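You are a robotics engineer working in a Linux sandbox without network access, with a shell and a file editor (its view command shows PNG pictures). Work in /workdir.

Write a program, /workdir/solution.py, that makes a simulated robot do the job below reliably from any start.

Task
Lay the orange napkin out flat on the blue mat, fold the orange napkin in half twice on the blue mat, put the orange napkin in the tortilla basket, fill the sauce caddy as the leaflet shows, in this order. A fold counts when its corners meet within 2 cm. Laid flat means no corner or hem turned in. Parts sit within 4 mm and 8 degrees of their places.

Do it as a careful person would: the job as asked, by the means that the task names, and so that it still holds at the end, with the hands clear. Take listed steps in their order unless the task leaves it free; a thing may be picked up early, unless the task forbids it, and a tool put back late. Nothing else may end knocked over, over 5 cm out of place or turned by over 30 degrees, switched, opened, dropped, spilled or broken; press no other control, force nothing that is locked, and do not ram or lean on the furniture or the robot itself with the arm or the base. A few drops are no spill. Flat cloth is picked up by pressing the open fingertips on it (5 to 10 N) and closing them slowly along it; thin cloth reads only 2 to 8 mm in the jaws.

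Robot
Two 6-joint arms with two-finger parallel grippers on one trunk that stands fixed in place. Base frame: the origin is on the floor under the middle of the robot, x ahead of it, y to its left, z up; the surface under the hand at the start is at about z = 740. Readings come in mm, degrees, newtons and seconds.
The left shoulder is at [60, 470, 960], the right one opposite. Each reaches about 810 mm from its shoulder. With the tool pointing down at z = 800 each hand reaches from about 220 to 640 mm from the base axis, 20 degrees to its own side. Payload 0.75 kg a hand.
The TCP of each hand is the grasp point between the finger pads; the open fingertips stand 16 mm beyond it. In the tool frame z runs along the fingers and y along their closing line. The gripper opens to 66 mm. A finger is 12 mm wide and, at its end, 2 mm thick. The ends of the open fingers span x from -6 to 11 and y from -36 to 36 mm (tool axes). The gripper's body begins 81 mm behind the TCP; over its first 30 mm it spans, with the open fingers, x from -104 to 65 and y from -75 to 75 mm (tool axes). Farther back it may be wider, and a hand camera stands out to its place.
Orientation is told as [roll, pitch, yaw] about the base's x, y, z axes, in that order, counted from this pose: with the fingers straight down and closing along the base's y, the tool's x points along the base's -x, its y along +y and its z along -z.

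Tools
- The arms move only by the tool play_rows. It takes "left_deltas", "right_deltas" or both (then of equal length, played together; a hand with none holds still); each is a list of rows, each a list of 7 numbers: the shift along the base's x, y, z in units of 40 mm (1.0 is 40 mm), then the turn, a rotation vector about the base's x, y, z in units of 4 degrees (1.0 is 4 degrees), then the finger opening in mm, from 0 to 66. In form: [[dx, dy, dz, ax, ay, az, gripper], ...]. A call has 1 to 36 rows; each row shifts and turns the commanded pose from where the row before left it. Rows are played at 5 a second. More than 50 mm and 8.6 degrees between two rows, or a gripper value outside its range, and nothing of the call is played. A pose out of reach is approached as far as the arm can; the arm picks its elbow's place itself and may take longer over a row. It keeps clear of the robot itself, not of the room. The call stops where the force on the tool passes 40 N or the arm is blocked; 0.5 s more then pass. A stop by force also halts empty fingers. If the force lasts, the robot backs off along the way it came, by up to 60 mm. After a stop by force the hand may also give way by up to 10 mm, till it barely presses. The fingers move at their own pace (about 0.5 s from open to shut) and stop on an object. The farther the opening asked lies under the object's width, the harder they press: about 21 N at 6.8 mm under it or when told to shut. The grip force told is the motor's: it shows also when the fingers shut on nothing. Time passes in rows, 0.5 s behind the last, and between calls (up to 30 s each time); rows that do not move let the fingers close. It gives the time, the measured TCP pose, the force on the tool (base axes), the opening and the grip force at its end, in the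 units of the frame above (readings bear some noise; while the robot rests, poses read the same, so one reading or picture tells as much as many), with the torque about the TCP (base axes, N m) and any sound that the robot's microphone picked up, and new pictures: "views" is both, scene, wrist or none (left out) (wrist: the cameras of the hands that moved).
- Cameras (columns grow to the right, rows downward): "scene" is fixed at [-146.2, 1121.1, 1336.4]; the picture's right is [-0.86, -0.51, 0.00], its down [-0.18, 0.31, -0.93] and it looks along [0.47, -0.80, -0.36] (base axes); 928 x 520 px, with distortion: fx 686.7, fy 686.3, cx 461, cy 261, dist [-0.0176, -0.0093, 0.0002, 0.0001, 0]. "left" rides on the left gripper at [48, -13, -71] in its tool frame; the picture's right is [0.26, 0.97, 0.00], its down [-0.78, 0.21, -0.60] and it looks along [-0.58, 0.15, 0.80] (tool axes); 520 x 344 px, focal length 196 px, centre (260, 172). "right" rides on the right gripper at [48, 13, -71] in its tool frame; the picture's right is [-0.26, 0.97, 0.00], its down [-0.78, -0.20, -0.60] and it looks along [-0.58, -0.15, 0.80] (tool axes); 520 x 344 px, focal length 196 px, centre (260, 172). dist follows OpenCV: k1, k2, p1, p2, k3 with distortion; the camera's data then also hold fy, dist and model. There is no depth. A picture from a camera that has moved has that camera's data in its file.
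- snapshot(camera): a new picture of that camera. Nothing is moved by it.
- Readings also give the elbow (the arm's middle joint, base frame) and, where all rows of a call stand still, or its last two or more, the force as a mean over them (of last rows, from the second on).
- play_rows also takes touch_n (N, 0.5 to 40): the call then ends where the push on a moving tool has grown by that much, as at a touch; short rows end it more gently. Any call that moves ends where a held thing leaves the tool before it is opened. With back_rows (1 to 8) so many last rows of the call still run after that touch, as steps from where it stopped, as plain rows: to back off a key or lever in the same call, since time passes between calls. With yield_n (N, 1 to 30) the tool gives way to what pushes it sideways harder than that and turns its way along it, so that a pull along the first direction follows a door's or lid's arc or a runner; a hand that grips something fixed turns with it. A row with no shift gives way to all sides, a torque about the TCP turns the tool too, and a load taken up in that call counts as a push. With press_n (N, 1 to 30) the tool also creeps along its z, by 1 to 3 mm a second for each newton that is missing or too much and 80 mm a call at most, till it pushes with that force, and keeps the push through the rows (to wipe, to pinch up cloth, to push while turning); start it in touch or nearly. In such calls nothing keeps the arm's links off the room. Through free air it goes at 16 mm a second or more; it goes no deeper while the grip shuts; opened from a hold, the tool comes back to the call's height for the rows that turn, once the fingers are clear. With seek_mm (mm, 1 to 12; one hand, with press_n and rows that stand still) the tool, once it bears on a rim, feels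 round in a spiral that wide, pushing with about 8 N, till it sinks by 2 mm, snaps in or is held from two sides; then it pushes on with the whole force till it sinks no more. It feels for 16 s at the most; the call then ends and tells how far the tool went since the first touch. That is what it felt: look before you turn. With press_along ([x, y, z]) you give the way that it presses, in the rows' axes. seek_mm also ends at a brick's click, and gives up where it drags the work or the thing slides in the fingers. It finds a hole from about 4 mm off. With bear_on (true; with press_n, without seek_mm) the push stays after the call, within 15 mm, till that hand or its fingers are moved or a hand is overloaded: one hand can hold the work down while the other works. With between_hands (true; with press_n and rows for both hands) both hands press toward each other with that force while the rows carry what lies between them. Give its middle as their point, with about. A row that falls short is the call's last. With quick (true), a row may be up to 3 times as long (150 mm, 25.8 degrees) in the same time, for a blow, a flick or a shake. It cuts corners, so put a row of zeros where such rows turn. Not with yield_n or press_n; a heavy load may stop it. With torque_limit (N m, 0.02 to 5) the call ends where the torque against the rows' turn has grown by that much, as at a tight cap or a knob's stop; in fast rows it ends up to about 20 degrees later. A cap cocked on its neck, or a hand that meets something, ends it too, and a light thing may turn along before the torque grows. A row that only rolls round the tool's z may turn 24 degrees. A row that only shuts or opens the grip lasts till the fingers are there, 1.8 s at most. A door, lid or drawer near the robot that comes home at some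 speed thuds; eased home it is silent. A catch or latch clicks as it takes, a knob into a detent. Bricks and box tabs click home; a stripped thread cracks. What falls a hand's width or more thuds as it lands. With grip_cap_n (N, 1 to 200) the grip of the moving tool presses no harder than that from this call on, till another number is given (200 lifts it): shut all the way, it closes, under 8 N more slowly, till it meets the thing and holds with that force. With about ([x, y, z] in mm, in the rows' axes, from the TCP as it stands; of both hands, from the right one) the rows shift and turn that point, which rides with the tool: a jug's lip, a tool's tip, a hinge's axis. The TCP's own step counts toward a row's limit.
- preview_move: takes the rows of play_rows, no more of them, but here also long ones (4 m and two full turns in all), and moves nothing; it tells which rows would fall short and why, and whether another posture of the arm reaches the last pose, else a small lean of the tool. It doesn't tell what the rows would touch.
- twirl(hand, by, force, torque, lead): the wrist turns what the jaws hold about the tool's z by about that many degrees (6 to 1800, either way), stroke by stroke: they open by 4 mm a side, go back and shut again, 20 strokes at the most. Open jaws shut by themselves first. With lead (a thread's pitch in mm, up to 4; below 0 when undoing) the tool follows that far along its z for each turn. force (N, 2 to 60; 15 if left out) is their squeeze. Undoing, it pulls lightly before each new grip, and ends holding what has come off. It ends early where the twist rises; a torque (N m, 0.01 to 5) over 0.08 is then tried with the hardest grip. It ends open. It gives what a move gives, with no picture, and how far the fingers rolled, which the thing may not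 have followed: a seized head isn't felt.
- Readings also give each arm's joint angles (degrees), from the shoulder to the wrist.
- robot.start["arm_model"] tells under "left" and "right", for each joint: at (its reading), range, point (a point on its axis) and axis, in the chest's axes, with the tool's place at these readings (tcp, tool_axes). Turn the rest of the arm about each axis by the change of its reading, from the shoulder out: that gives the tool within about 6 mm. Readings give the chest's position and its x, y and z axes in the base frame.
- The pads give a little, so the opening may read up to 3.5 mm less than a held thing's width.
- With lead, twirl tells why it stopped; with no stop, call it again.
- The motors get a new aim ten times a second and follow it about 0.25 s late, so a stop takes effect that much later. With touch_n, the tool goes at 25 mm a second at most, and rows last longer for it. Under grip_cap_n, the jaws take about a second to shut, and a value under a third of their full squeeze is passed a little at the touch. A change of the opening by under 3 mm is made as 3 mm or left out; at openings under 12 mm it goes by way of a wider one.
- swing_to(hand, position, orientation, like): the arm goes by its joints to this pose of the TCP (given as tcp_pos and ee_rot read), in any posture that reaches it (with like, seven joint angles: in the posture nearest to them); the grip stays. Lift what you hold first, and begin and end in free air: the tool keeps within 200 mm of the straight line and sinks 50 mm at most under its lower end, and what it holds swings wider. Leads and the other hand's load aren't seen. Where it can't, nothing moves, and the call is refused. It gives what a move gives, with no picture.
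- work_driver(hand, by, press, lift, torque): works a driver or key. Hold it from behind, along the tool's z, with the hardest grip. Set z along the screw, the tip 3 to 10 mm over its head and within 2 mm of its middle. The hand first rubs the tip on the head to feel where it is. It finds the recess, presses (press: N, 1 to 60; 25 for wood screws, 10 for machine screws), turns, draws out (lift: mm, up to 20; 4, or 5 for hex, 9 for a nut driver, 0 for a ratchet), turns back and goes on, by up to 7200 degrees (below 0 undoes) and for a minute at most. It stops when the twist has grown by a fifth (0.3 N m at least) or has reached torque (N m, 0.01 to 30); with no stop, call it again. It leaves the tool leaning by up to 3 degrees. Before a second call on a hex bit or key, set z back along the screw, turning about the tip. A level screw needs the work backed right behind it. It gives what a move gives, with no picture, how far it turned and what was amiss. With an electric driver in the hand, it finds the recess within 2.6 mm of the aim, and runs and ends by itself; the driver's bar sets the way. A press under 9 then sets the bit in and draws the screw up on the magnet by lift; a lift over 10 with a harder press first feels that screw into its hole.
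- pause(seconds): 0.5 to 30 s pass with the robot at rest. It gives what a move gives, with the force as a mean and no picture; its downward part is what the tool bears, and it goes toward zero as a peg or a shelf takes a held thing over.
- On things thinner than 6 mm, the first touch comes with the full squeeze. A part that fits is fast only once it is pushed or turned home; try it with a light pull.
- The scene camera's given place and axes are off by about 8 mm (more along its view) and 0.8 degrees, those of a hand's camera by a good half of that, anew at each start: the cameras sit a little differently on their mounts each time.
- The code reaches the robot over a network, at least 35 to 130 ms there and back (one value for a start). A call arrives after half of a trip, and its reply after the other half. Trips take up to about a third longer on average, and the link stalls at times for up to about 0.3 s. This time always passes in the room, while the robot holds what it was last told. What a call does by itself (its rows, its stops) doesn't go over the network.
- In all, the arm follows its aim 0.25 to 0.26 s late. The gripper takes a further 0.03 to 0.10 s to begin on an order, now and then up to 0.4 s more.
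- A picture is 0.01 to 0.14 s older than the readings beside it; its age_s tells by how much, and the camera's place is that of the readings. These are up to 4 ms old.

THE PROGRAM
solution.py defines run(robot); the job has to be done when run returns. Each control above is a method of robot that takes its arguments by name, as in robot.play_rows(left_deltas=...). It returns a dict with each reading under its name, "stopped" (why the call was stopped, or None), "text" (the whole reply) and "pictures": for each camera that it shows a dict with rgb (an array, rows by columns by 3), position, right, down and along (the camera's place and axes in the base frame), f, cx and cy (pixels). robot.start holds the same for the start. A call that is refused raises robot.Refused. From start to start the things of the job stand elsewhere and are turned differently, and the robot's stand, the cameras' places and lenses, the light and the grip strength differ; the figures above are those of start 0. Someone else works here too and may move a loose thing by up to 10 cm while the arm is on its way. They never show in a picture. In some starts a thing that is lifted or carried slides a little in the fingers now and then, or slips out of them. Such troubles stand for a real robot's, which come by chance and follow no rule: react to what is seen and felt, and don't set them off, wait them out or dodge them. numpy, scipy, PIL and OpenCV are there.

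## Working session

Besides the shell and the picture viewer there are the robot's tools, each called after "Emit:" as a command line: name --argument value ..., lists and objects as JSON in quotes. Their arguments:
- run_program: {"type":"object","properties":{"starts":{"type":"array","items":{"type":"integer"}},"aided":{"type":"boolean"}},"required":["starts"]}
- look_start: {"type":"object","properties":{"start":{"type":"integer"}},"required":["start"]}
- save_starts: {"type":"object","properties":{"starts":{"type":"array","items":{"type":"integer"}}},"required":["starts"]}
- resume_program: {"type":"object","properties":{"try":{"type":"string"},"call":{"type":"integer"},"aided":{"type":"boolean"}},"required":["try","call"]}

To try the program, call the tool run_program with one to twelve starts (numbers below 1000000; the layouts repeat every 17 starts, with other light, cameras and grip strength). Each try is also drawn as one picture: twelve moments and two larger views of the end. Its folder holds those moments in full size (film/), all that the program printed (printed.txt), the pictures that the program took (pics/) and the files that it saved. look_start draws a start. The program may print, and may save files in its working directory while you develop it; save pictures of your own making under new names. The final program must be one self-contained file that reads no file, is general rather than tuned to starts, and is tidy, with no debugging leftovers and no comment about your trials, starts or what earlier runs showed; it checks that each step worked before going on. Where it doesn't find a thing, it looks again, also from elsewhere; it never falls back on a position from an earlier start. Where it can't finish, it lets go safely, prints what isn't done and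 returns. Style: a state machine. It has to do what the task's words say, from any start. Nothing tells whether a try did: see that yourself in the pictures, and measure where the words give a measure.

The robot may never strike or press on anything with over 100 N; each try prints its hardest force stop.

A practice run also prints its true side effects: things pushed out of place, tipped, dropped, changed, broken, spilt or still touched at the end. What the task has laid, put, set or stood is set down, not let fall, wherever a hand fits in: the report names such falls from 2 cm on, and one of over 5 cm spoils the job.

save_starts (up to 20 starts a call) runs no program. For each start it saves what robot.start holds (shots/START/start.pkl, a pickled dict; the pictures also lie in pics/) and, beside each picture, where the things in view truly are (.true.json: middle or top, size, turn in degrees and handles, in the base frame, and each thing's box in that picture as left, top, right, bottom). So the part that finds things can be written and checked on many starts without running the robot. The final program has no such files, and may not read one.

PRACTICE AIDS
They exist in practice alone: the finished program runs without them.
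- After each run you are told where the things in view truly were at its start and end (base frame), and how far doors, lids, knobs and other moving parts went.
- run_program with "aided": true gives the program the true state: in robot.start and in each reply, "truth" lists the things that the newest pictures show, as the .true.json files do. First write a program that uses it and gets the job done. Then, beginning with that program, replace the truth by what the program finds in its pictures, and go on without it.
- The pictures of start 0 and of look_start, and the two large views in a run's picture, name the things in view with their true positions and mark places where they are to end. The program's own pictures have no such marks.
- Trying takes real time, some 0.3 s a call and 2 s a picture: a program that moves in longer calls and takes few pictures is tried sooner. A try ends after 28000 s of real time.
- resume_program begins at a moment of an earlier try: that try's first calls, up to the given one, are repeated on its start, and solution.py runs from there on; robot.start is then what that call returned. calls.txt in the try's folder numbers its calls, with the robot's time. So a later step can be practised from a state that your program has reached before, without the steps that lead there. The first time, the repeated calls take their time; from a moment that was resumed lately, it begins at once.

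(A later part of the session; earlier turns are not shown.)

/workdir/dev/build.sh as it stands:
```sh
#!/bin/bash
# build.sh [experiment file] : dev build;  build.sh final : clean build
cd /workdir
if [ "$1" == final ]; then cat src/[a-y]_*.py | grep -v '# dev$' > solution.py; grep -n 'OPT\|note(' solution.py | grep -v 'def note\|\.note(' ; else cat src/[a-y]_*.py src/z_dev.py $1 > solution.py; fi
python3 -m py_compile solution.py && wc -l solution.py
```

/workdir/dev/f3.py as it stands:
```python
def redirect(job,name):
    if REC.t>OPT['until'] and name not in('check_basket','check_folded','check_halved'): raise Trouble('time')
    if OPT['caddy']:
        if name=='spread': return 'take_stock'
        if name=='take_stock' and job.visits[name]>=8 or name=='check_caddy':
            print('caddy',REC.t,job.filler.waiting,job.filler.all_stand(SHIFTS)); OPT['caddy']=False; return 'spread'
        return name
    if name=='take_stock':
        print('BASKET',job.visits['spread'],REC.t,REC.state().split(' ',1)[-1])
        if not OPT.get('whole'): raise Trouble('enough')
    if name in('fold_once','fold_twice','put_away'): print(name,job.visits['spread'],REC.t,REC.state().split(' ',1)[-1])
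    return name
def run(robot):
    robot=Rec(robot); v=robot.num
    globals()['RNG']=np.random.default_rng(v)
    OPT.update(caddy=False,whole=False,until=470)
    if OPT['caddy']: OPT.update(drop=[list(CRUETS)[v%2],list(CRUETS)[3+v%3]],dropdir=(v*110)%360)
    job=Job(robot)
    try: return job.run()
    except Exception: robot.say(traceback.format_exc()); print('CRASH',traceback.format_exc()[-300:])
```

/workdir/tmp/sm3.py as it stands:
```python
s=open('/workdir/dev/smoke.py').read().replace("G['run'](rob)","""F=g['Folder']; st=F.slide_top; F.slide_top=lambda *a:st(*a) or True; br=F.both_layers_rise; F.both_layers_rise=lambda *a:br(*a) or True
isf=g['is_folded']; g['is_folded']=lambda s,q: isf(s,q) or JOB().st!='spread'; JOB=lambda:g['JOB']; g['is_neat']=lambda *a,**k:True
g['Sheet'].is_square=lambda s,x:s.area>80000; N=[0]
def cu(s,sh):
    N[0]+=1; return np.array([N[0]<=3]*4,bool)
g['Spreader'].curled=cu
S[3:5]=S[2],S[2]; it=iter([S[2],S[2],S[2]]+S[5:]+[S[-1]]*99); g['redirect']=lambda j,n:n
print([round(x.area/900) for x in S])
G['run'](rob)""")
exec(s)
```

```bash
cd /workdir; cat src/g_napkin.py
```

```text
# ---------------------------------------------------------------- spreading the napkin

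class Spreader:
    """Lays the napkin out by lifting it at two tips, again and again, until these are two corners."""

    def __init__(self, hands):
        self.hands, self.rig, self.room = hands, hands.rig, hands.room
        x, y = self.room.mat[:2]
        self.home = np.array([max(x - 30, 415), min(y + 36, -18)])    # the middle of the spread napkin
        self.shuns = []     # points where taking hold led nowhere
        self.let_go = []    # points where the fingers last left the napkin
        self.shares = []    # how much of it showed before each lift by two tips, since the last by one
        self.stalls = 0     # how many of these lifts in a row gained nothing
        self.sweeps = 0     # how often the corners were swept since the last lift

    def improve(self, sheet):
        """Sweep out the corners, or lift the napkin and lay it down once more; false if it is out of reach."""
        if self.sweeps < 2 and self.iron_corners(sheet):
            self.sweeps += 1
            return True
        self.sweeps, share = 0, sheet.area / SIZE ** 2
        self.stalls = self.stalls + 1 if share < min(0.6, max(self.shares, default=0) + 0.05) else 0
        self.shuns += self.let_go * bool(self.stalls)
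        self.shares.append(share)
        stuck = self.stalls >= 3 or len(self.shares) >= 14 or is_folded(sheet, 1)
        if self.lies_on_mat(sheet) and not stuck and self.spread(sheet):
            return True
        self.shares = []
        return self.draw_out(sheet)

    def lies_on_mat(self, sheet):
        return mat_distance(sheet.middle, self.room.mat) < 20

    def slack(self):
        """A small flaw that keeps coming back is let be."""
        return min(sum(share > 0.9 for share in self.shares) / 2, 5)

    def curled(self, sheet):
        """For each corner, whether it is curled up or turned in."""
        return sheet.blunt() > 6.5 + self.slack()

    def is_flat(self, sheet):
        """Whether it lies flat on the mat, within reach of the hands."""
        return (sheet.is_square(self.slack()) and not self.curled(sheet).any()
                and abs(bearing(sheet.axes[0])) < 18 and np.abs(sheet.middle - self.home).max() < 45
                and mat_distance(sheet.corners, self.room.mat).max() < 5)

    def iron_corners(self, sheet):
        """Each hand sweeps outward over the bluntest corner on its side; false if that would not help."""
        if not (sheet.is_square(self.slack() + 3 * (self.sweeps == 0)) and sheet.blunt().max() < 24):
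            return False
        grabs = {}
        for side, numbers in zip(HANDS, ([0, 3], [1, 2])):
            number = numbers[sheet.blunt()[numbers].argmax()]
            if self.curled(sheet)[number]:
                inward = unit(sheet.middle - sheet.corners[number])
                grabs[side] = Grab(sheet.corners[number] + 3 * inward, inward, 0, bearing(inward) + 90, 70)
        stances, ends = grabs and self.hands.plan(grabs), {side: grab.point for side, grab in grabs.items()}
        for grab in grabs.values():
            grab.point = grab.point + 45 * grab.inward
        if not self.hands.poise(grabs, stances):
            return False
        self.hands.touch({side: grab.point for side, grab in grabs.items()})
        self.hands.iron(ends)
        return True

    def merit(self, sheet, tip):
        """How well worth taking a tip is. What trailed farthest behind the hands is mostly a corner."""
        behind = norm(sheet.outline - np.mean(self.let_go or [sheet.middle], 0))
        trailed = bool(self.let_go) and behind[tip] > max(behind.max() - 15, 280 - 40 * len(self.let_go))
        shunned = sum(norm(sheet.outline[tip] - other) < 45 for other in self.shuns[-4:])
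        return max(sheet.cornerness(tip), 0.9 * (trailed and sheet.area < 0.6 * SIZE ** 2)) - 0.6 * shunned

    def take(self, grabs, stances):
        """Pinch the napkin; lets go again unless every hand holds cloth."""
        self.let_go = []
        if self.hands.hover(grabs, stances) and self.hands.pinch(grabs, stances):
            self.shuns.clear()
            return True
        note('untaken')  # dev
        self.shuns += [grab.point for side, grab in grabs.items() if not self.hands.grips(side)]
        self.hands.release(45)
        return False

    def draw_out(self, sheet, depth=26.0):
        """Lift the napkin by one tip and draw it out across the mat; false if no tip is in reach."""
        order = sorted(sheet.tips, key=lambda tip: -norm(sheet.outline[tip] - sheet.middle)
                       - 100 * self.merit(sheet, tip))
        spots = [sheet.inside(tip, depth) for tip in order] + [(sheet.middle, along(0))]
        for point, inward in spots:
            for side in HANDS[::1 if point[1] > self.room.mat[1] - 20 else -1]:
                grabs = {side: Grab(point, inward, 46, strict=45)}
                stances = self.hands.plan(grabs)
                if stances:
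                    note('one', side=side, xy=point)  # dev
                    if self.take(grabs, stances):
                        self.hands.carry([({side: at(self.rig.tip(side), 900)}, 45)])
                        self.trail(side)
                    return True
        return False

    def trail(self, side):
        """Let the napkin hang from one hand, then trail it onto the mat."""
        hands, sign = self.hands, self.rig.arms[side].sign
        hands.headings[side] = -45 * sign
        first, last = self.room.mat[:2] + [-170, -90 * sign], self.room.mat[:2] + [125, 140 * sign]
        if hands.carry([({side: at(self.room.mat[:2] + [0, 150 * sign], 1170)}, 45)]):
            hands.carry([({side: at(first + share * (last - first), z)}, 42)
                         for share, z in ((0, 1170), (0.15, 1090), (0.6, 900), (1, MAT_Z + 14))])
            self.let_go = [last]
        hands.release()

    def pairs(self, sheet):
        """Pairs of tips, those first that are most like two corners with a hem between them."""
        ranked = []
        for pair in itertools.combinations(sheet.tips, 2):
            span = sheet.outline[pair[0]] - sheet.outline[pair[1]]
            length, hem = norm(span), sheet.hem_between(*pair)
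            if length > 150:
                score = hem + 0.4 * min(length, SIZE) - 1.5 * max(length - SIZE - 10, 0)
                score += 30 * abs(span[1]) / length - 80 * (length < 250 and sheet.area > 0.58 * SIZE ** 2)
                score += sum(100 * self.merit(sheet, tip) for tip in pair)
                ranked.append((-score, pair, hem))
        return [entry[1:] for entry in sorted(ranked)[:8]]

    @staticmethod
    def grabs_for(sheet, pair, hem, by_edge):
        """Ways to take two tips, one in each hand: (grabs, turn that squares them, penalty)."""
        for tips in (pair, pair[::-1]):
            left, right = sheet.outline[list(tips)]
            leftward = unit(left - right)
            swing = wrap(90 - bearing(leftward))
            if abs(swing) > 112:
                continue
            if not by_edge:
                yield {side: Grab(*sheet.inside(tip, 25), 46) for side, tip in zip(HANDS, tips)}, swing, 4.0
            if (hem > 0.6 * norm(left - right) and (hem > 240 or min(sheet.bend[list(tips)]) > 45)
                    and not is_folded(sheet, 2)):
                inward = across(leftward) * np.sign(across(leftward) @ (sheet.middle - left))
                edges = [sheet.outline[norm(sheet.outline - point + 8 * inward).argmin()]
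                         for point in (left - 12 * leftward, right + 12 * leftward)]
                yield {side: EdgeGrab(edge, inward, 13) for side, edge in zip(HANDS, edges)}, swing, 0.0

    def spread(self, sheet):
        """Take two tips, let the napkin hang taut between them and lay it out; false if none will do."""
        # Only a grip on the very edge leaves no lasting tuck, so it comes first once the corners lie free.
        for by_edge, (pair, hem) in itertools.product((sheet.area > 0.6 * SIZE ** 2, False), self.pairs(sheet)):
            options = []
            for grabs, swing, penalty in self.grabs_for(sheet, pair, hem, by_edge):
                stances = self.hands.plan(grabs)
                if stances:
                    cost = sum(stance[0] for stance in stances.values()) + (swing / 70) ** 2 + penalty
                    options.append((cost, grabs, stances, swing))
            if options:
                _, grabs, stances, swing = min(options, key=lambda option: option[0])
                note('two', a=grabs['left'].point, b=grabs['right'].point, hem=hem, psi=swing, edge=isinstance(grabs['left'], EdgeGrab), way=1)  # dev
                if self.take(grabs, stances):
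                    self.lay_out(swing, 135 if isinstance(grabs["left"], EdgeGrab) else 131)
                return True
        return False

    def lay_out(self, swing, widest):
        """Hang the napkin squarely in front of the table and trail it onto the mat.

        The table's edge wipes its foot, so that no corner turns under.
        """
        rig, hands = self.rig, self.hands
        tips = hands.tips()
        half = min(norm(tips["left"] - tips["right"]) / 2, widest) - 8

        def both(x, z):
            return {side: at(self.home + [x, arm.sign * half], z) for side, arm in rig.arms.items()}

        held = hands.carry([({side: at(tip, 860) for side, tip in tips.items()}, 45)])
        for side in HANDS:
            hands.headings[side] += swing
        if held and hands.carry([(both(-85, 1110), 45)]):
            half = self.draw_taut(widest) - 2
            note('taut', span=2 * half + 4)  # dev
            if self.shares[-1] < 0.45:
                hands.shake()
            end = SIZE / 2 - 10
            if hands.holding() and hands.carry(
                    [(both(end - back, z), pace) for back, z, pace in (
                        (392, 1110, 45), (385, 1003, 30), (255, 990, 26), (190, 930, 36), (40, 790, 40),
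                        (0, MAT_Z + 18, 20))]):
                self.let_go = [tip[:2] + [15, 0] for tip in hands.tips().values()]
                hands.slip_off(along(0), dip=11)
                return
        self.after_slip()

    def draw_taut(self, widest):
        """The hands part until they feel the pull; gives half their distance."""
        rig = self.rig
        rig.move({side: pose(rig.tip(side) + [0, 3 * arm.sign, 0], pace=4) for side, arm in rig.arms.items()})
        rest = widest - norm(rig.tip("left") - rig.tip("right")) / 2
        if rest > 2:
            steps = int(np.ceil(rest / 5))
            rig.play({side: [[0, arm.sign * rest / steps / 40, 0, 0, 0, 0, 0]] * steps
                      for side, arm in rig.arms.items()}, touch_n=4)
        return norm(rig.tip("left") - rig.tip("right")) / 2

    def after_slip(self):
        """Bring down what is still held."""
        hands = self.hands
        note('slip', why=self.rig.stopped)  # dev
        hands.forget_empty()
        if len(hands.headings) == 1 and hands.tips().popitem()[1][2] > MAT_Z + 110:
            self.trail(*hands.headings)
        elif hands.headings:
            hands.carry([({side: at(tip, MAT_Z + 16) for side, tip in hands.tips().items()}, 30)])
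            hands.release()


# ---------------------------------------------------------------- folding the napkin and putting it away

HALF = 147.0    # from the hems to the crease of a true fold
STRIP = 15.0    # so much of the lower hem is laid bare for the fingers to push it up
ASKEW = 57.0    # the bearing along which the second fold is laid down: there both arms reach farthest


class Folder:
    """Folds the napkin by lifting its midline and trailing it down again; draws it into the basket."""

    def __init__(self, hands, flat):
        self.hands, self.rig, self.margins = hands, hands.rig, flat.margins()
        x = max(hands.room.mat[0] - 25, 460)
        self.spines = np.array([[x, -34], [x, 8]])    # where the middles of the two creases are laid
        self.misses = 0                               # how often the second fold has failed

    def middle_stripe(self, first, second):
        """How far the middle stripe lies from the midline between two hems, towards the second."""
        return (self.margins[first] - self.margins[second]) / 2

    def hang_and_lay(self, stances, spine, onward, stretch):
        """Lift the held midline until the halves hang, and trail them onward so that it ends at `spine`.

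        The hems touch down sliding, so that no corner turns under.
        """
        tips, line = self.hands.tips(), across(onward)
        half = (norm(tips["left"] - tips["right"]) + stretch) / 2
        swing = turn([0, 0, wrap(bearing(line) - bearing(tips["left"] - tips["right"]))])
        path = (218, 168, 22), (218, 149, 12), (140, 120, 16), (68, 62, 22), (12, 18, 14)
        ways = {side: [pose(at(tip, MAT_Z + 168), pace=22)] + [
            pose(at(spine - back * onward + self.rig.arms[side].sign * half * line, MAT_Z + height),
                 swing @ stances[side][2], pace=pace) for back, height, pace in path]
            for side, tip in tips.items()}
        return self.lay_down(ways, onward)

    def lay_down(self, ways, onward):
        """Carry the held edge to the ends of these ways and let go; false if it got lost."""
        if self.rig.move(ways) and self.hands.holding():
            self.hands.slip_off(onward)
            return True
        note('lost', why=self.rig.stopped)  # dev
        self.hands.set_down()
        return False

    def fold_once(self, flat):
        """The near half ends on top of the far half."""
        (away, rightward), corners = flat.axes, flat.corners
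        stripe = self.middle_stripe("near", "far") * away
        grabs = {side: LineGrab(corners[ends].mean(0), sign * rightward, 11, 43, stripe)
                 for side, ends, sign in (("left", [0, 3], 1), ("right", [1, 2], -1))}
        stances = self.hands.plan(grabs)
        if not (stances and self.hover(grabs, stances) and self.hands.pinch(grabs, stances)):
            self.hands.unpinch(grabs)
            return False
        return self.hang_and_lay(stances, self.spines[0], along(0), 3)

    def fold_twice(self, halved):
        """The right half ends on top of the left.

        A pinch takes the top layer alone. So the bare lower hem is first pushed up into a ridge,
        the top layer is drawn back over it, and the left hand takes the two by their faces.
        """
        hands, (away, rightward) = self.hands, halved.axes
        middle, heading = halved.edge_near(halved.corners[:2].mean(0), away), bearing(away)
        stripe = self.middle_stripe("left", "right") * rightward
        hem = LineGrab(middle, away, 10, RNG.choice([34, 38]), stripe)
        crease = LineGrab(halved.edge_near(middle + HALF * away, -away), -away, 8, 38, stripe)
        tilt = min(range(0, 20, 2), key=lambda tilt: max(
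            self.rig.arms["right"].overreach(tool(heading, tilt), at(crease.point, MAT_Z)), 0))
        stances = {"left": (0, heading, tool(heading, 27 + tilt)), "right": (0, heading, tool(heading, tilt))}
        if not (self.slide_top(halved, STRIP) and self.hover({"left": hem}, stances)):
            return False
        note('op', op=hem.opening)  # dev
        foot = hands.gather("left", hem, stances["left"], hem.opening - 15)
        grabs = {"left": Grab(foot[:2], away, 24), "right": crease}
        if not (self.slide_top(halved, 1) and self.hover(grabs, stances)
                and hands.take_ridge("left", foot, stances["left"])
                and hands.pinch({"right": crease}, stances) and self.both_layers_rise(hem)):
            hands.unpinch(grabs)
            return False
        return self.hang_and_lay(stances, self.spines[1], along(ASKEW), -3)

    def hover(self, grabs, stances):
        """Bring the open fingers over their points and aim them anew from there; true if they got there."""
        if not self.hands.hover(grabs, stances):
            return False
        for side, grab in grabs.items():
            if isinstance(grab, LineGrab):
                grab.aim(self.hands.close_up(side, MAT_Z + 3))
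        return True

    def both_layers_rise(self, grab):
        """Lift a little more and see whether the mat has come bare where the hem lay."""
        self.rig.move({side: pose(at(tip, MAT_Z + 34), pace=10) for side, tip in self.hands.tips().items()}, rest=1)
        view = self.rig.view("left")
        pixels = view.project([at(grab.point + (depth - grab.inset) * grab.inward + aside * across(grab.inward), MAT_Z + 1)
                               for depth in (3, 5, 7, 9) for aside in (-4, 0, 4)])
        bare = np.mean(sample(view.rgb[..., 2], pixels) > sample(view.rgb[..., 0], pixels))
        note('mid2', bare=100 * bare, w=self.rig.arms['left'].width, inset=float(grab.inset), strip=0)  # dev
        return bare >= 0.5 and self.hands.holding()

    def slide_top(self, halved, strip):
        """Draw the top layer square, with so wide a strip of the lower hem left bare; true once it lies so."""
        hands, (away, rightward), corners = self.hands, halved.axes, halved.corners
        hems = {side: halved.edge_near(corners[:2].mean(0) + aside * rightward, away)
                for side, aside in zip(HANDS, (-92, 92))}
        grabs = {side: Grab(hem + 48 * away, away, 0, strict=20) for side, hem in hems.items()}
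        goals = hands.poise(grabs, hands.plan(grabs))
        for attempt in range(5 if goals else 0):
            views = {side: hands.close_up(side, MAT_Z + 2.5) for side in HANDS}
            strips = np.array([views[side].bare_strip(hems[side], away, self.margins["near"]) for side in HANDS])
            flanks = np.array([max(views[side].bare_strip(corner + 45 * away, way * rightward, self.margins[side]), 0)
                               for side, corner, way in zip(HANDS, corners, (1, -1))])
            note('strips', mm=np.r_[strips, flanks], _hems=hems, _away=away, P=REC.state())  # dev
            if flanks.sum() > 15 + 10 * (abs(strips[0] - strips[1]) > 10):
                return False    # a side is turned in
            shifts, aside = strip - strips, flanks[1] - flanks[0]
            if np.abs(shifts).max() < 3.6 + attempt / 3 and abs(aside) < 5 + attempt:
                return True
            # The top layer is pulled, never pushed, so that it does not ruffle.
            hands.touch({side: hems[side] + (96 if shift > 0 else 42) * away for side, shift in zip(HANDS, shifts)})
            hands.nudge(goals, {side: shift * away + (0.8 * aside - arm.sign) * rightward
                                for (side, arm), shift in zip(self.rig.arms.items(), shifts)})
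        return False

    def put_away(self, folded, basket):
        """Take the napkin by its spine and trail it over the rim into the basket."""
        hands, inward = self.hands, folded.axes[1]
        grabs = {"left": EdgeGrab(folded.edge_near(folded.corners[[0, 3]].mean(0), inward), inward, 18.5, True)}
        stances = hands.plan(grabs)
        if not (stances and hands.hover(grabs, stances) and hands.pinch(grabs, stances)):
            hands.release()
            return False
        self.rig.picture('left'); note('taken', _c=REC.corners() if REC.truth else None)  # dev
        start, ahead = self.rig.tip("left")[:2], along(90 + basket[2])
        end = basket[:2] + 40 * ahead
        guides = np.array([start, start - 110 * inward, end - 170 * ahead, end])
        tail, way = start + 90 * inward, []
        for u in np.linspace(0, 1, 15)[1:]:
            point = np.dot([(1 - u) ** 3, 3 * u * (1 - u) ** 2, 3 * u * u * (1 - u), u ** 3], guides)
            pull = unit(point - tail)
            tail = point - 90 * pull
            height = np.interp(norm(end - point), [0, 25, 115, 200, 300], [20, 32, 65, 65, 24])
            heading = stances["left"][1] + wrap(bearing(pull) - bearing(-inward))
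            way.append(pose(at(point, MAT_Z + height), tool(heading), pace=22))
        return self.lay_down({"left": way}, ahead)


def is_folded(sheet, quarters):
    """Whether the outline is about that of so many quarters of the napkin, side by side."""
    sides = np.tile([quarters * HALF, HALF], 2)
    return 0.85 < sheet.area / (quarters * HALF ** 2) < 1.3 and np.abs(sheet.sides() - sides - 3).max() < 24


def is_neat(sheet, slack):
    """Whether the outline is that of four quarters squarely on one another."""
    return is_folded(sheet, 1) and np.abs(sheet.sides() - HALF - 2).max() < 7 + slack


def lies_in(sheet, basket):
    return np.abs((sheet.outline - basket[:2]) @ turn2(basket[2])).max() < BASKET_HALF - 4
```

```bash
cd /workdir; cat src/m_job.py
```

```text
# ---------------------------------------------------------------- the job

STEPS = ("lay the napkin out flat", "fold the napkin in half twice", "put the napkin in the basket",
         "fill the sauce caddy")
# Spots to look at for the napkin and the basket, and other places from which to look for the rest.
SPOTS = np.array([(630, 300), (370, 340), (520, 450), (680, 100), (290, 150), (450, -350)], float)
SHIFTS = [(0, 0, 0), (30, 45, -15), (-20, -50, 10)]


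class Job:
    """A state machine: each state does one step or one check, and gives the next state."""

    # How often each state may be entered.
    LIMITS = {"calibrate": 3, "look_around": 3, "spread": 80, "fold_once": 12, "check_halved": 30,
              "fold_twice": 24, "check_folded": 16, "put_away": 8, "check_basket": 12,
              "take_stock": 14, "stand_up": 6, "fill": 20, "check_caddy": 1}

    def __init__(self, robot):
        self.robot, self.rig = robot, Rig(robot)
        self.hands = self.spreader = self.folder = self.filler = None
        self.napkin = self.basket = None    # as they were last seen
        self.done = 0                       # how many of the STEPS
        self.visits = dict.fromkeys(self.LIMITS, 0)
        self.repeats = 0                    # how often the state has followed on itself

    def run(self):
        state = self.calibrate
        state = OPT.pop('from', state)  # dev
        try:
            while state:
                state = enter(self, state)  # dev
                name = state.__name__
                self.visits[name] += 1
                if self.visits[name] > self.LIMITS[name]:
                    raise Trouble(f"too many tries at '{name.replace('_', ' ')}'")
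                following = state()
                self.repeats = self.repeats + 1 if following == state else 0
                state = following
        except (Trouble, self.robot.Refused) as trouble:
            self.give_up(trouble)

    def give_up(self, trouble):
        """Set down what is held, lift the hands and tell what is left."""
        try:
            if self.hands:
                self.hands.set_down()
                self.filler.put_back()
                self.hands.withdraw()
        except self.robot.Refused as refusal:
            print(f"The hands could not be withdrawn: {refusal}")
        print(f"Stopped: {trouble}. Not done: {'; '.join(STEPS[self.done:])}.")
        if self.done == 3:
            print(f"Not in the caddy: {', '.join(self.filler.waiting) or 'unknown'}.")

    # ------------------------------------------------------------ finding things

    def viewpoint(self, name):
        """Another shift of the hand for each visit of a state."""
        return SHIFTS[(self.visits[name] - 1) % len(SHIFTS)]

    def on_mat(self):
        self.napkin = Sheet(self.hands.survey(), self.hands.room.mat, self.hands.room.mat)
        note('look', st=self.st, area=self.napkin.area / 900, **(dict(sides=self.napkin.sides(), blunt=self.napkin.blunt(), hem=self.napkin.hemmed()) if self.napkin.area > 15000 else {}))  # dev
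        return self.napkin

    def find_napkin(self):
        """The napkin, on the mat or anywhere round it."""
        napkin = self.on_mat()
        if napkin.area and self.spreader.lies_on_mat(napkin):
            return napkin
        for spot in [napkin.middle, *SPOTS] if napkin.area else SPOTS:
            for _ in range(2):
                napkin = Sheet([self.hands.look_at(spot)], self.hands.room.mat, spot, 220, MAT_Z + 8)
                note('heap', area=napkin.area / 900)  # dev
                if not napkin.area or norm(napkin.middle - spot) < 70:
                    break
                spot = napkin.middle
            if napkin.area:
                return napkin
        raise Trouble("the napkin is not to be seen")

    def find_basket(self):
        """Look for the basket from more and more places; true once it is found."""
        views = []
        for spot in [SPOTS[1] if self.basket is None else self.basket[:2], *SPOTS[:5]]:
            views.append(self.hands.look_at(spot))
            basket = find_basket(views)
            if basket is not None:
                self.basket = basket
                self.hands.room.posts["basket"] = basket_posts(basket)
                note('basket', at=basket)  # dev
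                return True
        return False

    # ------------------------------------------------------------ the states

    def calibrate(self):
        mat = survey(self.rig, lift=25 * self.repeats)
        if mat is None:
            return self.calibrate
        self.hands = Hands(self.rig, Room(self.rig.arms, mat))
        self.spreader, self.filler = Spreader(self.hands), Filler(self.hands)
        note('cal', mat=mat, _arms={h: a.errors for h, a in self.rig.arms.items()})  # dev
        return self.look_around

    def look_around(self):
        """Learn what stands round the mat, so as to keep clear of it."""
        if not self.filler.take_stock(SHIFTS[self.repeats]) and self.repeats < 2:
            return self.look_around
        if not self.find_basket():
            raise Trouble("the basket is not to be seen")
        return self.spread

    def spread(self):
        self.done = 0
        napkin = self.find_napkin()
        if self.spreader.is_flat(napkin):
            self.done, self.folder = 1, Folder(self.hands, napkin)
            return self.fold_once
        if not self.spreader.improve(napkin):
            raise Trouble("the napkin is out of reach")
        return self.spread

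    def fold_once(self):
        return self.check_halved if self.folder.fold_once(self.napkin) else self.spread

    def check_halved(self):
        return self.fold_twice if is_folded(self.on_mat(), 2) else self.spread

    def fold_twice(self):
        if self.folder.fold_twice(self.napkin):
            return self.check_folded
        self.folder.misses += 1
        return self.check_halved if self.folder.misses < 2 else self.spread

    def check_folded(self):
        if not is_neat(self.on_mat(), slack=self.visits["check_folded"] / 2):
            return self.spread
        self.done = 2
        return self.put_away

    def put_away(self):
        if not self.find_basket():
            raise Trouble("the basket is not to be seen")
        return self.check_basket if self.folder.put_away(self.napkin, self.basket) else self.check_folded

    def check_basket(self):
        """The napkin must lie in the basket with its corners still together."""
        view = self.hands.look_at(self.basket[:2], back=0)
        napkin = Sheet([view], self.hands.room.mat, self.basket, 180, BASKET_FLOOR + 6)
        note('inbasket', area=napkin.area / 900, **(dict(sides=napkin.sides(), off=np.abs((napkin.outline - self.basket[:2]) @ turn2(self.basket[2])).max()) if napkin.area else {}))  # dev
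        if not (is_folded(napkin, 1) and lies_in(napkin, self.basket)):
            return self.spread
        self.done = 3
        return self.take_stock

    def take_stock(self):
        self.rig.move({"left": self.hands.parked("left")})
        found = self.filler.take_stock(self.viewpoint("take_stock"))
        if not self.filler.waiting:
            return self.check_caddy
        return self.fill if found else self.stand_up

    def stand_up(self):
        """What does not stand on the table may have fallen over."""
        self.filler.stand_up(self.viewpoint("stand_up"))
        return self.take_stock

    def fill(self):
        if not self.filler.set_next():
            return self.take_stock
        return self.fill if self.filler.waiting else self.check_caddy

    def check_caddy(self):
        if not self.filler.all_stand(SHIFTS):
            raise Trouble("not every thing is seen standing in the caddy")
        self.done = 4
        self.hands.withdraw()
        print("Done: the napkin lies folded in the basket and the caddy is filled.")
        return None


def run(robot):
    Job(robot).run()
```

```bash
cd /workdir; cat src/f_cloth.py; sed -i 's/s.area>80000/s.area>65000/' tmp/sm3.py; cat dev/smoke.py; tail -30 runs/054_start88/dev.txt | cut -c1-200
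```

```text
# ---------------------------------------------------------------- handling cloth

CREEP = 1.5    # a hand slides about so far outward as it starts to press
PRESS = 7.0    # of the fingertips on the cloth, in newtons
DOWN = [0, 0, -1]


class Grab:
    """Where and how a hand pinches cloth; `inward` leads from there into the cloth."""

    def __init__(self, point, inward, opening, heading=None, strict=35.0):
        self.point, self.inward, self.opening, self.strict = np.asarray(point), inward, opening, strict
        self.heading = bearing(inward) if heading is None else heading
        self.roll, self.tilt, self.still = np.zeros(3), 0, False

    def vary(self, cloth):
        """Change the grab after it has missed; `cloth` is a close view of the place."""
        self.point, self.opening = self.point + 3 * self.inward, min(self.opening + 6, OPEN)

    def closing(self):
        """Rows that come to bear and then close the fingers, in an unbroken motion."""
        shares = np.r_[[1] * 6, np.linspace(1, 0, 7), 0, 0]
        shifts = -np.diff(shares, prepend=1)[:, None] * at(self.inward * self.still * self.opening / 2, 0) / 40
        return stirred(np.c_[shifts, np.zeros_like(shifts), self.opening * shares])


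class EdgeGrab(Grab):
    """One finger, rolled lower, bears beside the cloth and pushes its edge up against the other.

    They meet `depth` inside the edge; with `still`, the inner one stays where it starts.
    """

    def __init__(self, edge, inward, depth, still=False):
        super().__init__(edge + depth * inward, inward, 2 * depth + 20 + 2 * still, bearing(inward) + 90, 8.0)
        self.depth, self.still = depth, still
        roll, self.tilt = (5, 0) if still else (2.5, 20)
        self.roll = roll * at(-across(inward), 0)

    def vary(self, cloth):
        p0 = self.point  # dev
        self.point = cloth.edge_near(self.point - self.depth * self.inward, self.inward, 5) + self.depth * self.inward
        note('revary', deep=(self.point - p0) @ self.inward)  # dev


class LineGrab(Grab):
    """The fingers close on a line that runs inward from the edge; `stripe` leads from it to a pale stripe."""

    def __init__(self, edge, inward, inset, opening, stripe):
        super().__init__(edge + inset * inward, inward, opening, strict=6.0)
        self.inset, self.stripe = inset, stripe

    def aim(self, cloth):
        """Put the point right by a close view of the cloth."""
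        inward, beside = self.inward, across(self.inward)
        p0 = self.point  # dev
        self.point = self.point + beside * cloth.stripe_near(self.point + self.stripe, beside, np.outer([4, 36], inward))
        self.point = cloth.edge_near(self.point - self.inset * inward, inward) + self.inset * inward
        note('aim', s='%.0f' % bearing(inward), off=(self.point - p0) @ beside, deep=(self.point - p0) @ inward, z=cloth.z, _p=self.point, _in=inward, _inset=self.inset, _stripe=self.stripe)  # dev

    def vary(self, cloth):
        self.inset += 2
        self.aim(cloth)


def stirred(rows):
    """These rows with a tremor too small to matter, so that each takes its time and no more."""
    rows = np.array(rows, float)
    rows[:, 0] += 0.004 * (-1) ** np.arange(len(rows))
    return rows


class Hands:
    """Pinching, carrying and laying down cloth with one hand or both."""

    def __init__(self, rig, room):
        self.rig, self.room = rig, room
        self.headings = {}    # of the hands that hold cloth

    def tips(self):
        return {side: self.rig.tip(side) for side in self.headings}

    def survey(self):
        """Both hands rise over the mat; gives their views."""
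        x, y = self.room.mat[:2]
        return self.tidied(self.rig.look({
            side: [self.raised(side), pose([x - 85, y + 30 + 150 * arm.sign, 1035], tool(-100 * arm.sign, 5), OPEN)]
            for side, arm in self.rig.arms.items()}))

    def tidied(self, views):
        """These views without the other things that have warm colours."""
        self.room.blank_out(views, ["caddy", *CRUETS])
        return views

    def look_at(self, spot, back=150.0):
        """The view of the nearer hand from so far short of a spot on the table."""
        side = "left" if spot[1] > self.room.mat[1] else "right"
        arm, ways = self.rig.arms[side], {s: self.parked(s) for s in HANDS}
        heading, back = arm.outward(spot), min(back, norm(spot - arm.shoulder[:2]) - 270)
        tilt = bearing([330, back + 48]) - 18
        ways[side][1] = pose(at(spot - back * along(heading), 985), tool(heading, tilt), OPEN)
        self.rig.travel(ways, rest=2)
        return self.tidied([self.rig.view(side)])[0]

    def close_up(self, side, z=None):
        """What a hand sees of cloth at that height, or else at that of its own fingertips."""
        axes, tip = self.rig.arms[side].pose()
        return CloseUp(self.rig.view(side), z or tip[2] - 5.2 * abs(axes[2, 0]))

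    def raised(self, side, z=890.0):
        """A waypoint straight over the hand."""
        tip = self.rig.tip(side)
        return pose() if tip[2] > z - 15 else pose(at(tip, z))

    def parked(self, side):
        """The way of an idle hand to where it hinders nothing."""
        sign = self.rig.arms[side].sign
        return [self.raised(side), pose([340, 330 * sign, 1010], tool(-65 * sign, 5), OPEN)]

    def withdraw(self):
        self.rig.travel({side: self.parked(side) for side in HANDS})

    def approach(self, goals, grips):
        """Bring hands over their (tip, axes) goals, an idle one out of the way; true if they got there."""
        ways = {side: self.parked(side) for side in HANDS}
        for side, (tip, axes) in goals.items():
            ways[side] = [self.raised(side), pose(at(tip, 885), axes, grips[side]),
                          pose(tip + 45 * UP, axes), pose(tip + 18 * UP, pace=20)]
            # Hands that end one behind the other take their places and turn before they close in.
            if len(goals) == 2 and goals["left"][0][1] - goals["right"][0][1] < 90:
                ways[side].insert(1, pose(at(tip + [0, 85 * self.rig.arms[side].sign, 0], 885), axes, grips[side]))
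        return self.rig.travel(ways) and all(norm(self.rig.tip(side) - tip - 18 * UP) < 25
                                             for side, (tip, _) in goals.items())

    def plan(self, grabs):
        """Stances for {hand: Grab}, or None if there are none."""
        return self.room.together({side: self.room.stances(side, grab) for side, grab in grabs.items()})

    def landing(self, side, grab):
        """Where to aim the fingertips so that they come to bear on the grab's point."""
        return at(grab.point - CREEP * along(self.rig.arms[side].outward(grab.point)), MAT_Z)

    def hover(self, grabs, stances):
        """Bring the open fingers just over their points; true if they got there."""
        return self.approach({side: (self.landing(side, grab), stances[side][2]) for side, grab in grabs.items()},
                             {side: grab.opening for side, grab in grabs.items()})

    def land(self, grabs, stances):
        """Lower the open fingers to the cloth; for a line, try until they are seen to bear on it."""
        rig, aims = self.rig, {side: self.landing(side, grab) for side, grab in grabs.items()}
        for tries_left in (3, 2, 1, 0):
            rig.move({side: pose(aim + 5 * UP, stances[side][2], grabs[side].opening, 7) for side, aim in aims.items()})
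            if not all(isinstance(grab, LineGrab) for grab in grabs.values()):
                return
            rig.settle({side: (aim + 5 * UP, stances[side][2]) for side, aim in aims.items()}, within=1.8)
            if not tries_left:
                return
            rig.play({side: stirred([[0] * 6 + [grabs[side].opening]] * 5) for side in aims},
                     press_n=PRESS - 2, press_along=DOWN)
            for side in list(aims):
                grab = grabs[side]
                grab.aim(self.close_up(side))
                miss = grab.point - rig.tip(side)[:2]
                note('landed', s=side[0], miss=np.array([miss @ across(grab.inward), miss @ grab.inward]))  # dev
                aims[side] = self.landing(side, grab)
                # A hand may rise beside the right one only if that rises too.
                if (abs(miss @ across(grab.inward)) < 2.6 and abs(miss @ grab.inward) < max(0.3 * grab.inset, 1.8)
                        and (side == "left" or "left" not in aims)):
                    del aims[side]
            if not aims:
                return
            rig.move({side: [pose(rig.tip(side) + 9 * UP, pace=9), pose(aim + 16 * UP, pace=9)]
                      for side, aim in aims.items()})

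    def pinch(self, grabs, stances):
        """From just above, pinch the cloth and lift it a little; a hand that gets none tries again."""
        rig, empty = self.rig, dict(grabs)
        for attempt in range(3):
            if attempt:
                rig.move({side: [pose(self.landing(side, grab) + 20 * UP, stances[side][2], grab.opening), pose()]
                          for side, grab in empty.items()})
                for side, grab in empty.items():
                    grab.vary(self.close_up(side, MAT_Z + 2))
            self.land(empty, stances)
            self.squeeze(empty)
            w0 = {s: rig.arms[s].width for s in empty}; t0 = {s: rig.arms[s].pose() for s in empty}  # dev
            if isinstance([*empty.values()][0], (LineGrab, EdgeGrab)): [rig.picture(s) for s in empty]; note('tuck', _points={s: (g.point, g.inward) for s, g in empty.items()})  # dev
            rig.move({side: [pose(rig.tip(side) + 14 * UP, pace=7), pose()] for side in empty})
            pinched(rig, grabs, empty, attempt, w0, t0)  # dev
            empty = {side: grab for side, grab in empty.items() if not self.grips(side)}
            if not empty:
                break
        self.headings.update({side: stances[side][1] for side in grabs})
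        return not empty

    def squeeze(self, grabs):
        """Press the open fingertips on the cloth and close them slowly, until they bite."""
        rig = self.rig
        rig.play({side: grab.closing() for side, grab in grabs.items()}, press_n=PRESS, press_along=DOWN)
        OPT['first'] = {s: (rig.arms[s].width, rig.reply[s + "_finger_force"], bool(rig.stopped)) for s in grabs}  # dev
        for force in (PRESS - 1, 3):
            if all(rig.arms[side].width < 9 and rig.reply[side + "_finger_force"] > 14 for side in grabs):
                break
            rig.play(dict.fromkeys(grabs, stirred(np.zeros((3, 7)))), press_n=force, press_along=DOWN)

    def gather(self, side, grab, stance, rest):
        """Push the cloth up into a ridge, `rest` wide at its foot, and leave it standing; gives its place."""
        rig = self.rig
        self.land({side: grab}, {side: stance})
        openings = np.r_[[grab.opening] * 3, np.linspace(grab.opening, rest, 5), rest, rest]
        rig.play({side: stirred([[0] * 6 + [opening] for opening in openings])}, press_n=PRESS, press_along=DOWN)
        foot = rig.tip(side)
        rig.move({side: pose(foot + 25 * UP, pace=9)})
        rig.picture(side); note('ridge', w=rig.arms[side].width, off=foot[:2] - grab.point)  # dev
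        return foot

    def take_ridge(self, side, foot, stance):
        """From just above, take a standing ridge by its faces; true if the hand holds it."""
        rig, tip = self.rig, foot + 1.5 * UP
        rig.move({side: pose(tip, stance[2], pace=6)})
        rig.settle({side: (tip, stance[2])}, within=1.5)
        rig.move({side: [pose(grip=opening) for opening in (19, 14, 8, 0, 0, 0, 0)]})
        rig.picture(side); note('took', w=rig.arms[side].width, off=rig.tip(side) - tip)  # dev
        self.headings[side] = stance[1]
        return self.grips(side)

    def unpinch(self, grabs):
        """Undo a pinch: press the fingers down again and open them along the cloth."""
        rig, grabs = self.rig, {side: grabs[side] for side in self.headings}
        if not grabs:
            return
        rig.move({side: pose(at(grab.point, MAT_Z + 6), pace=8) for side, grab in grabs.items()})
        rig.play({side: stirred([[0] * 6 + [opening] for opening in (0, 0, 0, 0, 12, 18, 24, 30, 30)])
                  for side in grabs}, press_n=3, press_along=DOWN)
        rig.move({side: pose(rig.tip(side) + 45 * UP, pace=12) for side in grabs})
        self.headings = {}

    def grips(self, side):
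        return 0.4 < self.rig.arms[side].width < 15

    def holding(self):
        return all(map(self.grips, self.headings))

    def forget_empty(self):
        """Hands that have lost the cloth move out of the way."""
        for side in list(self.headings):
            if not self.grips(side):
                del self.headings[side]
                self.rig.move({side: self.parked(side)})

    def carry(self, path, **options):
        """Take the held cloth through ({hand: point}, pace) waypoints; true if it is still held."""
        ways = {side: [] for side in self.headings}
        for tips, pace in path:
            axes = self.room.carrying(tips, self.headings)
            for side in ways:
                ways[side].append(pose(tips[side], axes[side], pace=pace))
        return self.rig.move(ways, **options) and self.holding()

    def shake(self):
        """Jerk the held cloth up and down, so that its folds fall open."""
        rows = [[0, 0, step, 0, 0, 0, 0] for step in (0.75, -1.5, 1.5, -1.5, 0.75, 0, 0)]
        self.rig.play(dict.fromkeys(self.headings, rows), quick=True)

    def release(self, opening=50.0):
        """Open where the hands are, then draw them up."""
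        if self.headings:
            self.rig.move({side: [pose(grip=opening), pose(), pose(), pose(), pose(tip + 45 * UP, pace=15)]
                           for side, tip in self.tips().items()})
        self.headings = {}

    def slip_off(self, onward, dip=0.0):
        """Loosen the fingers and draw them on, so much lower, so that the held edge falls that way."""
        step = at(onward, 0)
        self.rig.move({side: [pose(grip=14), pose(tip - dip * UP, pace=7), pose(tip + 14 * step - dip * UP, pace=7),
                              pose(tip + 26 * step - dip * UP, grip=20, pace=7),
                              pose(tip + 28 * step + 50 * UP, grip=40, pace=16)]
                       for side, tip in self.tips().items()})
        self.headings = {}

    def set_down(self):
        """Lower what is held and let go of it."""
        if self.headings:
            self.rig.move({side: pose(at(tip, MAT_Z + 16), pace=20) for side, tip in self.tips().items()})
            self.release()

    def poise(self, grabs, stances):
        """Bring shut fingers just over these points; gives each hand's (tip, axes) there, or None."""
        goals = {side: (at(grabs[side].point, MAT_Z + 4), stance[2]) for side, stance in (stances or {}).items()}
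        if goals and self.approach(goals, dict.fromkeys(grabs, 0)):
            self.rig.move(dict.fromkeys(grabs, pose()))
            return goals
        return None

    def touch(self, spots):
        """From their poise, the fingers come to bear lightly on these spots."""
        self.rig.move({side: [pose(at(spot, MAT_Z + 22), pace=20), pose(at(spot, MAT_Z + 10), pace=7)]
                       for side, spot in spots.items()})
        self.rig.play(dict.fromkeys(spots, stirred(np.zeros((5, 7)))), press_n=2.5, press_along=DOWN)

    def nudge(self, goals, shifts):
        """The fingers that touch the top layer draw it along, and come back to their poise."""
        rig = self.rig
        ends = {side: rig.tip(side)[:2] + shift for side, shift in shifts.items()}
        for _ in range(4):
            rests = {side: end - rig.tip(side)[:2] for side, end in ends.items()}
            if max(map(norm, rests.values())) < 1.5:
                break
            rig.play({side: [[*rest / 160, 0, 0, 0, 0, 0]] * 4 for side, rest in rests.items()},
                     press_n=2.5, press_along=DOWN)
        rig.move({side: [pose(rig.tip(side) + 22 * UP, pace=11), pose(tip + 20 * UP, axes, pace=16)]
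                  for side, (tip, axes) in goals.items()}, rest=1)
        note('nudged', **{s[0]: np.round(shifts[s]).tolist() for s in shifts})  # dev

    def iron(self, ends):
        """The fingers that touch the cloth come just clear of it, sweep to these places and press there."""
        rig = self.rig
        heights = {side: rig.tip(side)[2] + 2 for side in ends}
        rig.move({side: pose(at(rig.tip(side), heights[side]), pace=4) for side in ends})
        rig.move({side: pose(at(end, heights[side]), pace=8) for side, end in ends.items()})
        note('skim', **{s[0]: rig.tip(s) - at(ends[s], heights[s]) for s in ends})  # dev
        rig.play(dict.fromkeys(ends, stirred(np.zeros((5, 7)))), press_n=4, press_along=DOWN)
"runs the built solution.py on a stand-in robot"
import runpy,os,sys
src=open('/workdir/dev/fake.py').read(); exec(src.replace("Arm.needed_lead=","_x="))
r=Run('026_start22'); G=runpy.run_path('/workdir/solution.py'); g=G['run'].__globals__
os.makedirs('/workdir/tmp/x_start0',exist_ok=True); os.chdir('/workdir/tmp/x_start0')
REC=type('X',(),{'say':lambda *a:None})()
rob=Fake(start_of(5)); rob.least=1.5; g['survey']=lambda rig,lift=0:r.mat; g['Arm'].needed_lead=lambda s,j: np.zeros(6)
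S=[sheet_at(r,n) for n in(r.at('look')[1],r.at('look')[3],118,148,163,220,231,241,241,241,241)]
def own(sh):
    o=g['Sheet'].__new__(g['Sheet']); o.__dict__.update(sh.__dict__); return o
om=g['Job'].on_mat; it=iter(S+[S[-1]]*999)
def on_mat(job): om(job); job.napkin=own(next(it)); return job.napkin
g['Job'].on_mat=on_mat; g['find_basket']=lambda v:np.array([370,330,5.]); g['Job'].LIMITS.update(spread=5,take_stock=2)
g['Spreader'].slack=lambda s:SL.pop(0) if SL else 6
SL=[int(x) for x in sys.argv[1:]]
G['run'](rob); print('smoke ok',rob.t)
402 snaps w1 t None {'camera': 'right'}  C [[329,268,756],[346,298,750],[305,295,753],[326,271,761]] 0.27 
== pre k=chilishaker d=[-0.6,-0.2] 
403 play_ w2 t 660.8   r [ 327 -331  810] [  0 -12 -32] F[1 1 2] w57.9 C [[329,268,756],[346,298,750],[305,295,753],[326,271,761]] 0.27 
404 play_ w3 t 662.9   r [ 324 -333  801] [  0 -13 -32] F[ 0 -1  5] w34.9 C [[329,268,756],[346,298,750],[305,295,753],[326,271,761]] 0.27 
405 snaps w1 t None {'camera': 'right'}  C [[329,268,756],[346,298,750],[305,295,753],[326,271,761]] 0.27 
== gripped w=34.9 offset=[13.6,0.0,44.2] 
406 play_ w7 t 667.2   r [ 503 -296  957] [ -1 -12 -77] F[-6 -2 -2] w34.9 C [[329,268,756],[346,298,750],[305,295,753],[326,271,761]] 0.27 
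407 snaps w1 t None {'camera': 'right'}  C [[329,268,756],[346,298,750],[305,295,753],[326,271,761]] 0.27 
== slide d=3 best=49.0 zero=34.7 
== sight d=[0.5,0.2,-0.0] n=36 
408 play_ w4 t 669.8   r [ 503 -301  843] [ -1 -12 -78] F[0 0 0] w34.9 C [[329,268,756],[346,298,750],[305,295,753],[326,271,761]] 0.27 
409 snaps w1 t None {'camera': 'right'}  C [[329,268,756],[346,298,750],[305,295,753],[326,271,761]] 0.27 
== slide d=3 best=47.7 zero=30.4 
== foot d=[-0.6,-1.0,0.2] 
== sight d=[-0.3,-0.2,0.0] n=24 
410 play_ w2 t 671.2   r [ 502 -300  833] [ -1 -12 -78] F[ 0 -1  0] w34.9 C [[329,268,756],[346,298,750],[305,295,753],[326,271,761]] 0.27 
== peck tried=[-0.8,-1.0] 
411 play_ w2 t 672.1   r [ 502 -300  829] [ -1 -12 -78] F[0 0 1] w34.9 C [[329,268,756],[346,298,750],[305,295,753],[326,271,761]] 0.27 
412 play_ w2 t 673.1   r [ 503 -300  826] [ -1 -12 -78] F[0 0 0] w34.9 C [[329,268,756],[346,298,750],[305,295,753],[326,271,761]] 0.27 
413 play_ w2 t 674.1   r [ 503 -300  822] [ -1 -12 -78] F[2 0 1] w34.9 C [[329,268,756],[346,298,750],[305,295,753],[326,271,761]] 0.27 
414 play_ w2 t 675.1   r [ 504 -299  819] [ -1 -12 -78] F[0 0 1] w34.9 C [[329,268,756],[346,298,750],[305,295,753],[326,271,761]] 0.27 
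415 play_ w2 t 676.1   r [ 504 -299  815] [ -1 -12 -78] F[1 0 0] w34.9 C [[329,268,756],[346,298,750],[305,295,753],[326,271,761]] 0.27 
416 play_ w2 t 677.1   r [ 504 -299  811] [ -1 -12 -78] F[1 0 0] w34.9 C [[329,268,756],[346,298,750],[305,295,753],[326,271,761]] 0.27 
417 play_ w2 t 678.1   r [ 504 -299  808] [ -1 -12 -78] F[0 0 2] w34.9 C [[329,268,756],[346,298,750],[305,295,753],[326,271,761]] 0.27 
418 play_ w2 t 679.1   r [ 504 -299  808] [ -1 -12 -78] F[-3  0  8] w34.9 C [[329,268,756],[346,298,750],[305,295,753],[326,271,761]] 0.27 
== sunk z=747.1 lags=[-0.0,0.6,0.5,0.6,-0.0,0.3,0.5,3.9] 
419 play_ w3 t 681.9   r [ 503 -298  915] [  0 -12 -78] F[ 0  0 -3] w43.9 C [[329,268,756],[346,298,750],[305,295,753],[326,271,761]] 0.27 
420 snaps w1 t None {'camera': 'right'}  C [[329,268,756],[346,298,750],[305,295,753],[326,271,761]] 0.27 
== seated k=chilishaker ok=True 
421 play_ w5 t 686.2   l [ 344  328 1026] [  1  -3 -64] F[-3  2 -2] w66.0 r [ 337 -326 1024] [ 2 -6 62] F[2 3 2] w65.8 C [[329,268,756],[346,298,750],[305,295,753],[326,271,761]] 0.27 
```

```bash
cd /workdir; dev/build.sh dev/f3.py; python3 tmp/sm3.py 2>&1 | tail -8; grep -n '^==' tmp/x_start0/dev.txt | cut -c1-60 | awk '{print $2}' | sort | uniq -c | sort -rn | head -30; cat runs/054_start88/printed.txt | tail -8 | cut -c1-250; grep -n '^== \(seated\|stock\|state\|enter\|pre\|found\)' runs/054_start88/dev.txt | cut -c1-200 | tail -30
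```

```text
2753 solution.py
[29, 14, 78, 78, 78, 48, 28, 25, 25, 25, 25]
CRASH                                     ~~~~~~~^^^^^^^^^^^^^^^^^^^^^
  File "/workdir/solution.py", line 1704, in lies_in
    return np.abs((sheet.outline - basket[:2]) @ turn2(basket[2])).max() < BASKET_HALF - 4
                   ^^^^^^^^^^^^^
AttributeError: 'Sheet' object has no attribute 'outline'

smoke ok 127.20000000000003
     10 state
      8 aim
      4 pinch
      4 look
      4 landed
      3 tuck
      2 strips
      2 basket
      1 took
      1 taken
      1 stock
      1 skim
      1 ridge
      1 op
      1 mid2
      1 inbasket
      1 cal
fold_once 9 270.8 P[276,277,287,295,399,404] D404 o0.94
fold_twice 9 326.9 P[6,8,291,293,297,300] D300 o0.51
put_away 9 368.0 P[4,5,5,39,41,44] D44 o0.26
BASKET 9 393.9 P[4,32,34,34,36,41] D41 o0.27
BASKET 9 545.0 P[4,32,34,34,36,41] D41 o0.27
BASKET 9 600.1 P[4,32,34,34,36,41] D41 o0.27
Stopped: time. Not done: fill the sauce caddy.
Not in the caddy: unknown.
248:== state to=check_halved n=168 t=307.2 
270:== state to=fold_twice n=184 t=326.9 
322:== state to=check_folded n=215 t=363.6 
328:== state to=put_away n=218 t=368.0 
345:== state to=check_basket n=228 t=391.7 
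349:== state to=take_stock n=230 t=393.9 
361:== stock caddy=[556.3,-352.8,158.8] places={'red':[343.0,-476.0],'gre':[447.0,-531.0],'yel':[402.0,-369.0],'sal':[324.0,-407.0],'pep':[360.0,-553.0],'chi':[327.0,-326.0]} leaflet=[688.1,-331.1] me
362:== state to=fill n=241 t=411.2 
366:== pre k=redbottle d=[-0.0,0.0] 
395:== seated k=redbottle ok=True 
396:== state to=fill n=263 t=447.9 
400:== pre k=greenbottle d=[-0.6,0.0] 
427:== seated k=greenbottle ok=True 
428:== state to=fill n=283 t=477.5 
432:== pre k=yellowbottle d=[-0.4,-0.3] 
460:== seated k=yellowbottle ok=True 
461:== state to=fill n=304 t=506.8 
476:== pre k=saltshaker d=[-0.6,0.6] 
501:== state to=take_stock n=328 t=545.0 
513:== stock caddy=[556.1,-352.9,158.7] places={'sal':[327.0,-326.0],'pep':[360.0,-554.0],'chi':[324.0,-410.0]} leaflet=[688.1,-331.1] merits=[[32,31,32,12,2],[31],[45],[34,26,31,2,3]] 
514:== state to=fill n=339 t=560.6 
527:== pre k=saltshaker d=[-1.0,-2.2] 
550:== state to=take_stock n=362 t=600.1 
562:== stock caddy=[556.7,-352.7,158.8] places={'pep':[327.0,-325.0],'chi':[320.0,-411.0]} leaflet=[688.1,-331.1] merits=[[34,26,31,2,3],[31],[40,7],[33,39,32,13]] 
563:== state to=fill n=373 t=615.6 
573:== pre k=peppershaker d=[-1.0,-2.0] 
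603:== seated k=peppershaker ok=True 
604:== state to=fill n=400 t=655.9 
608:== pre k=chilishaker d=[-0.6,-0.2] 
635:== seated k=chilishaker ok=True 
```

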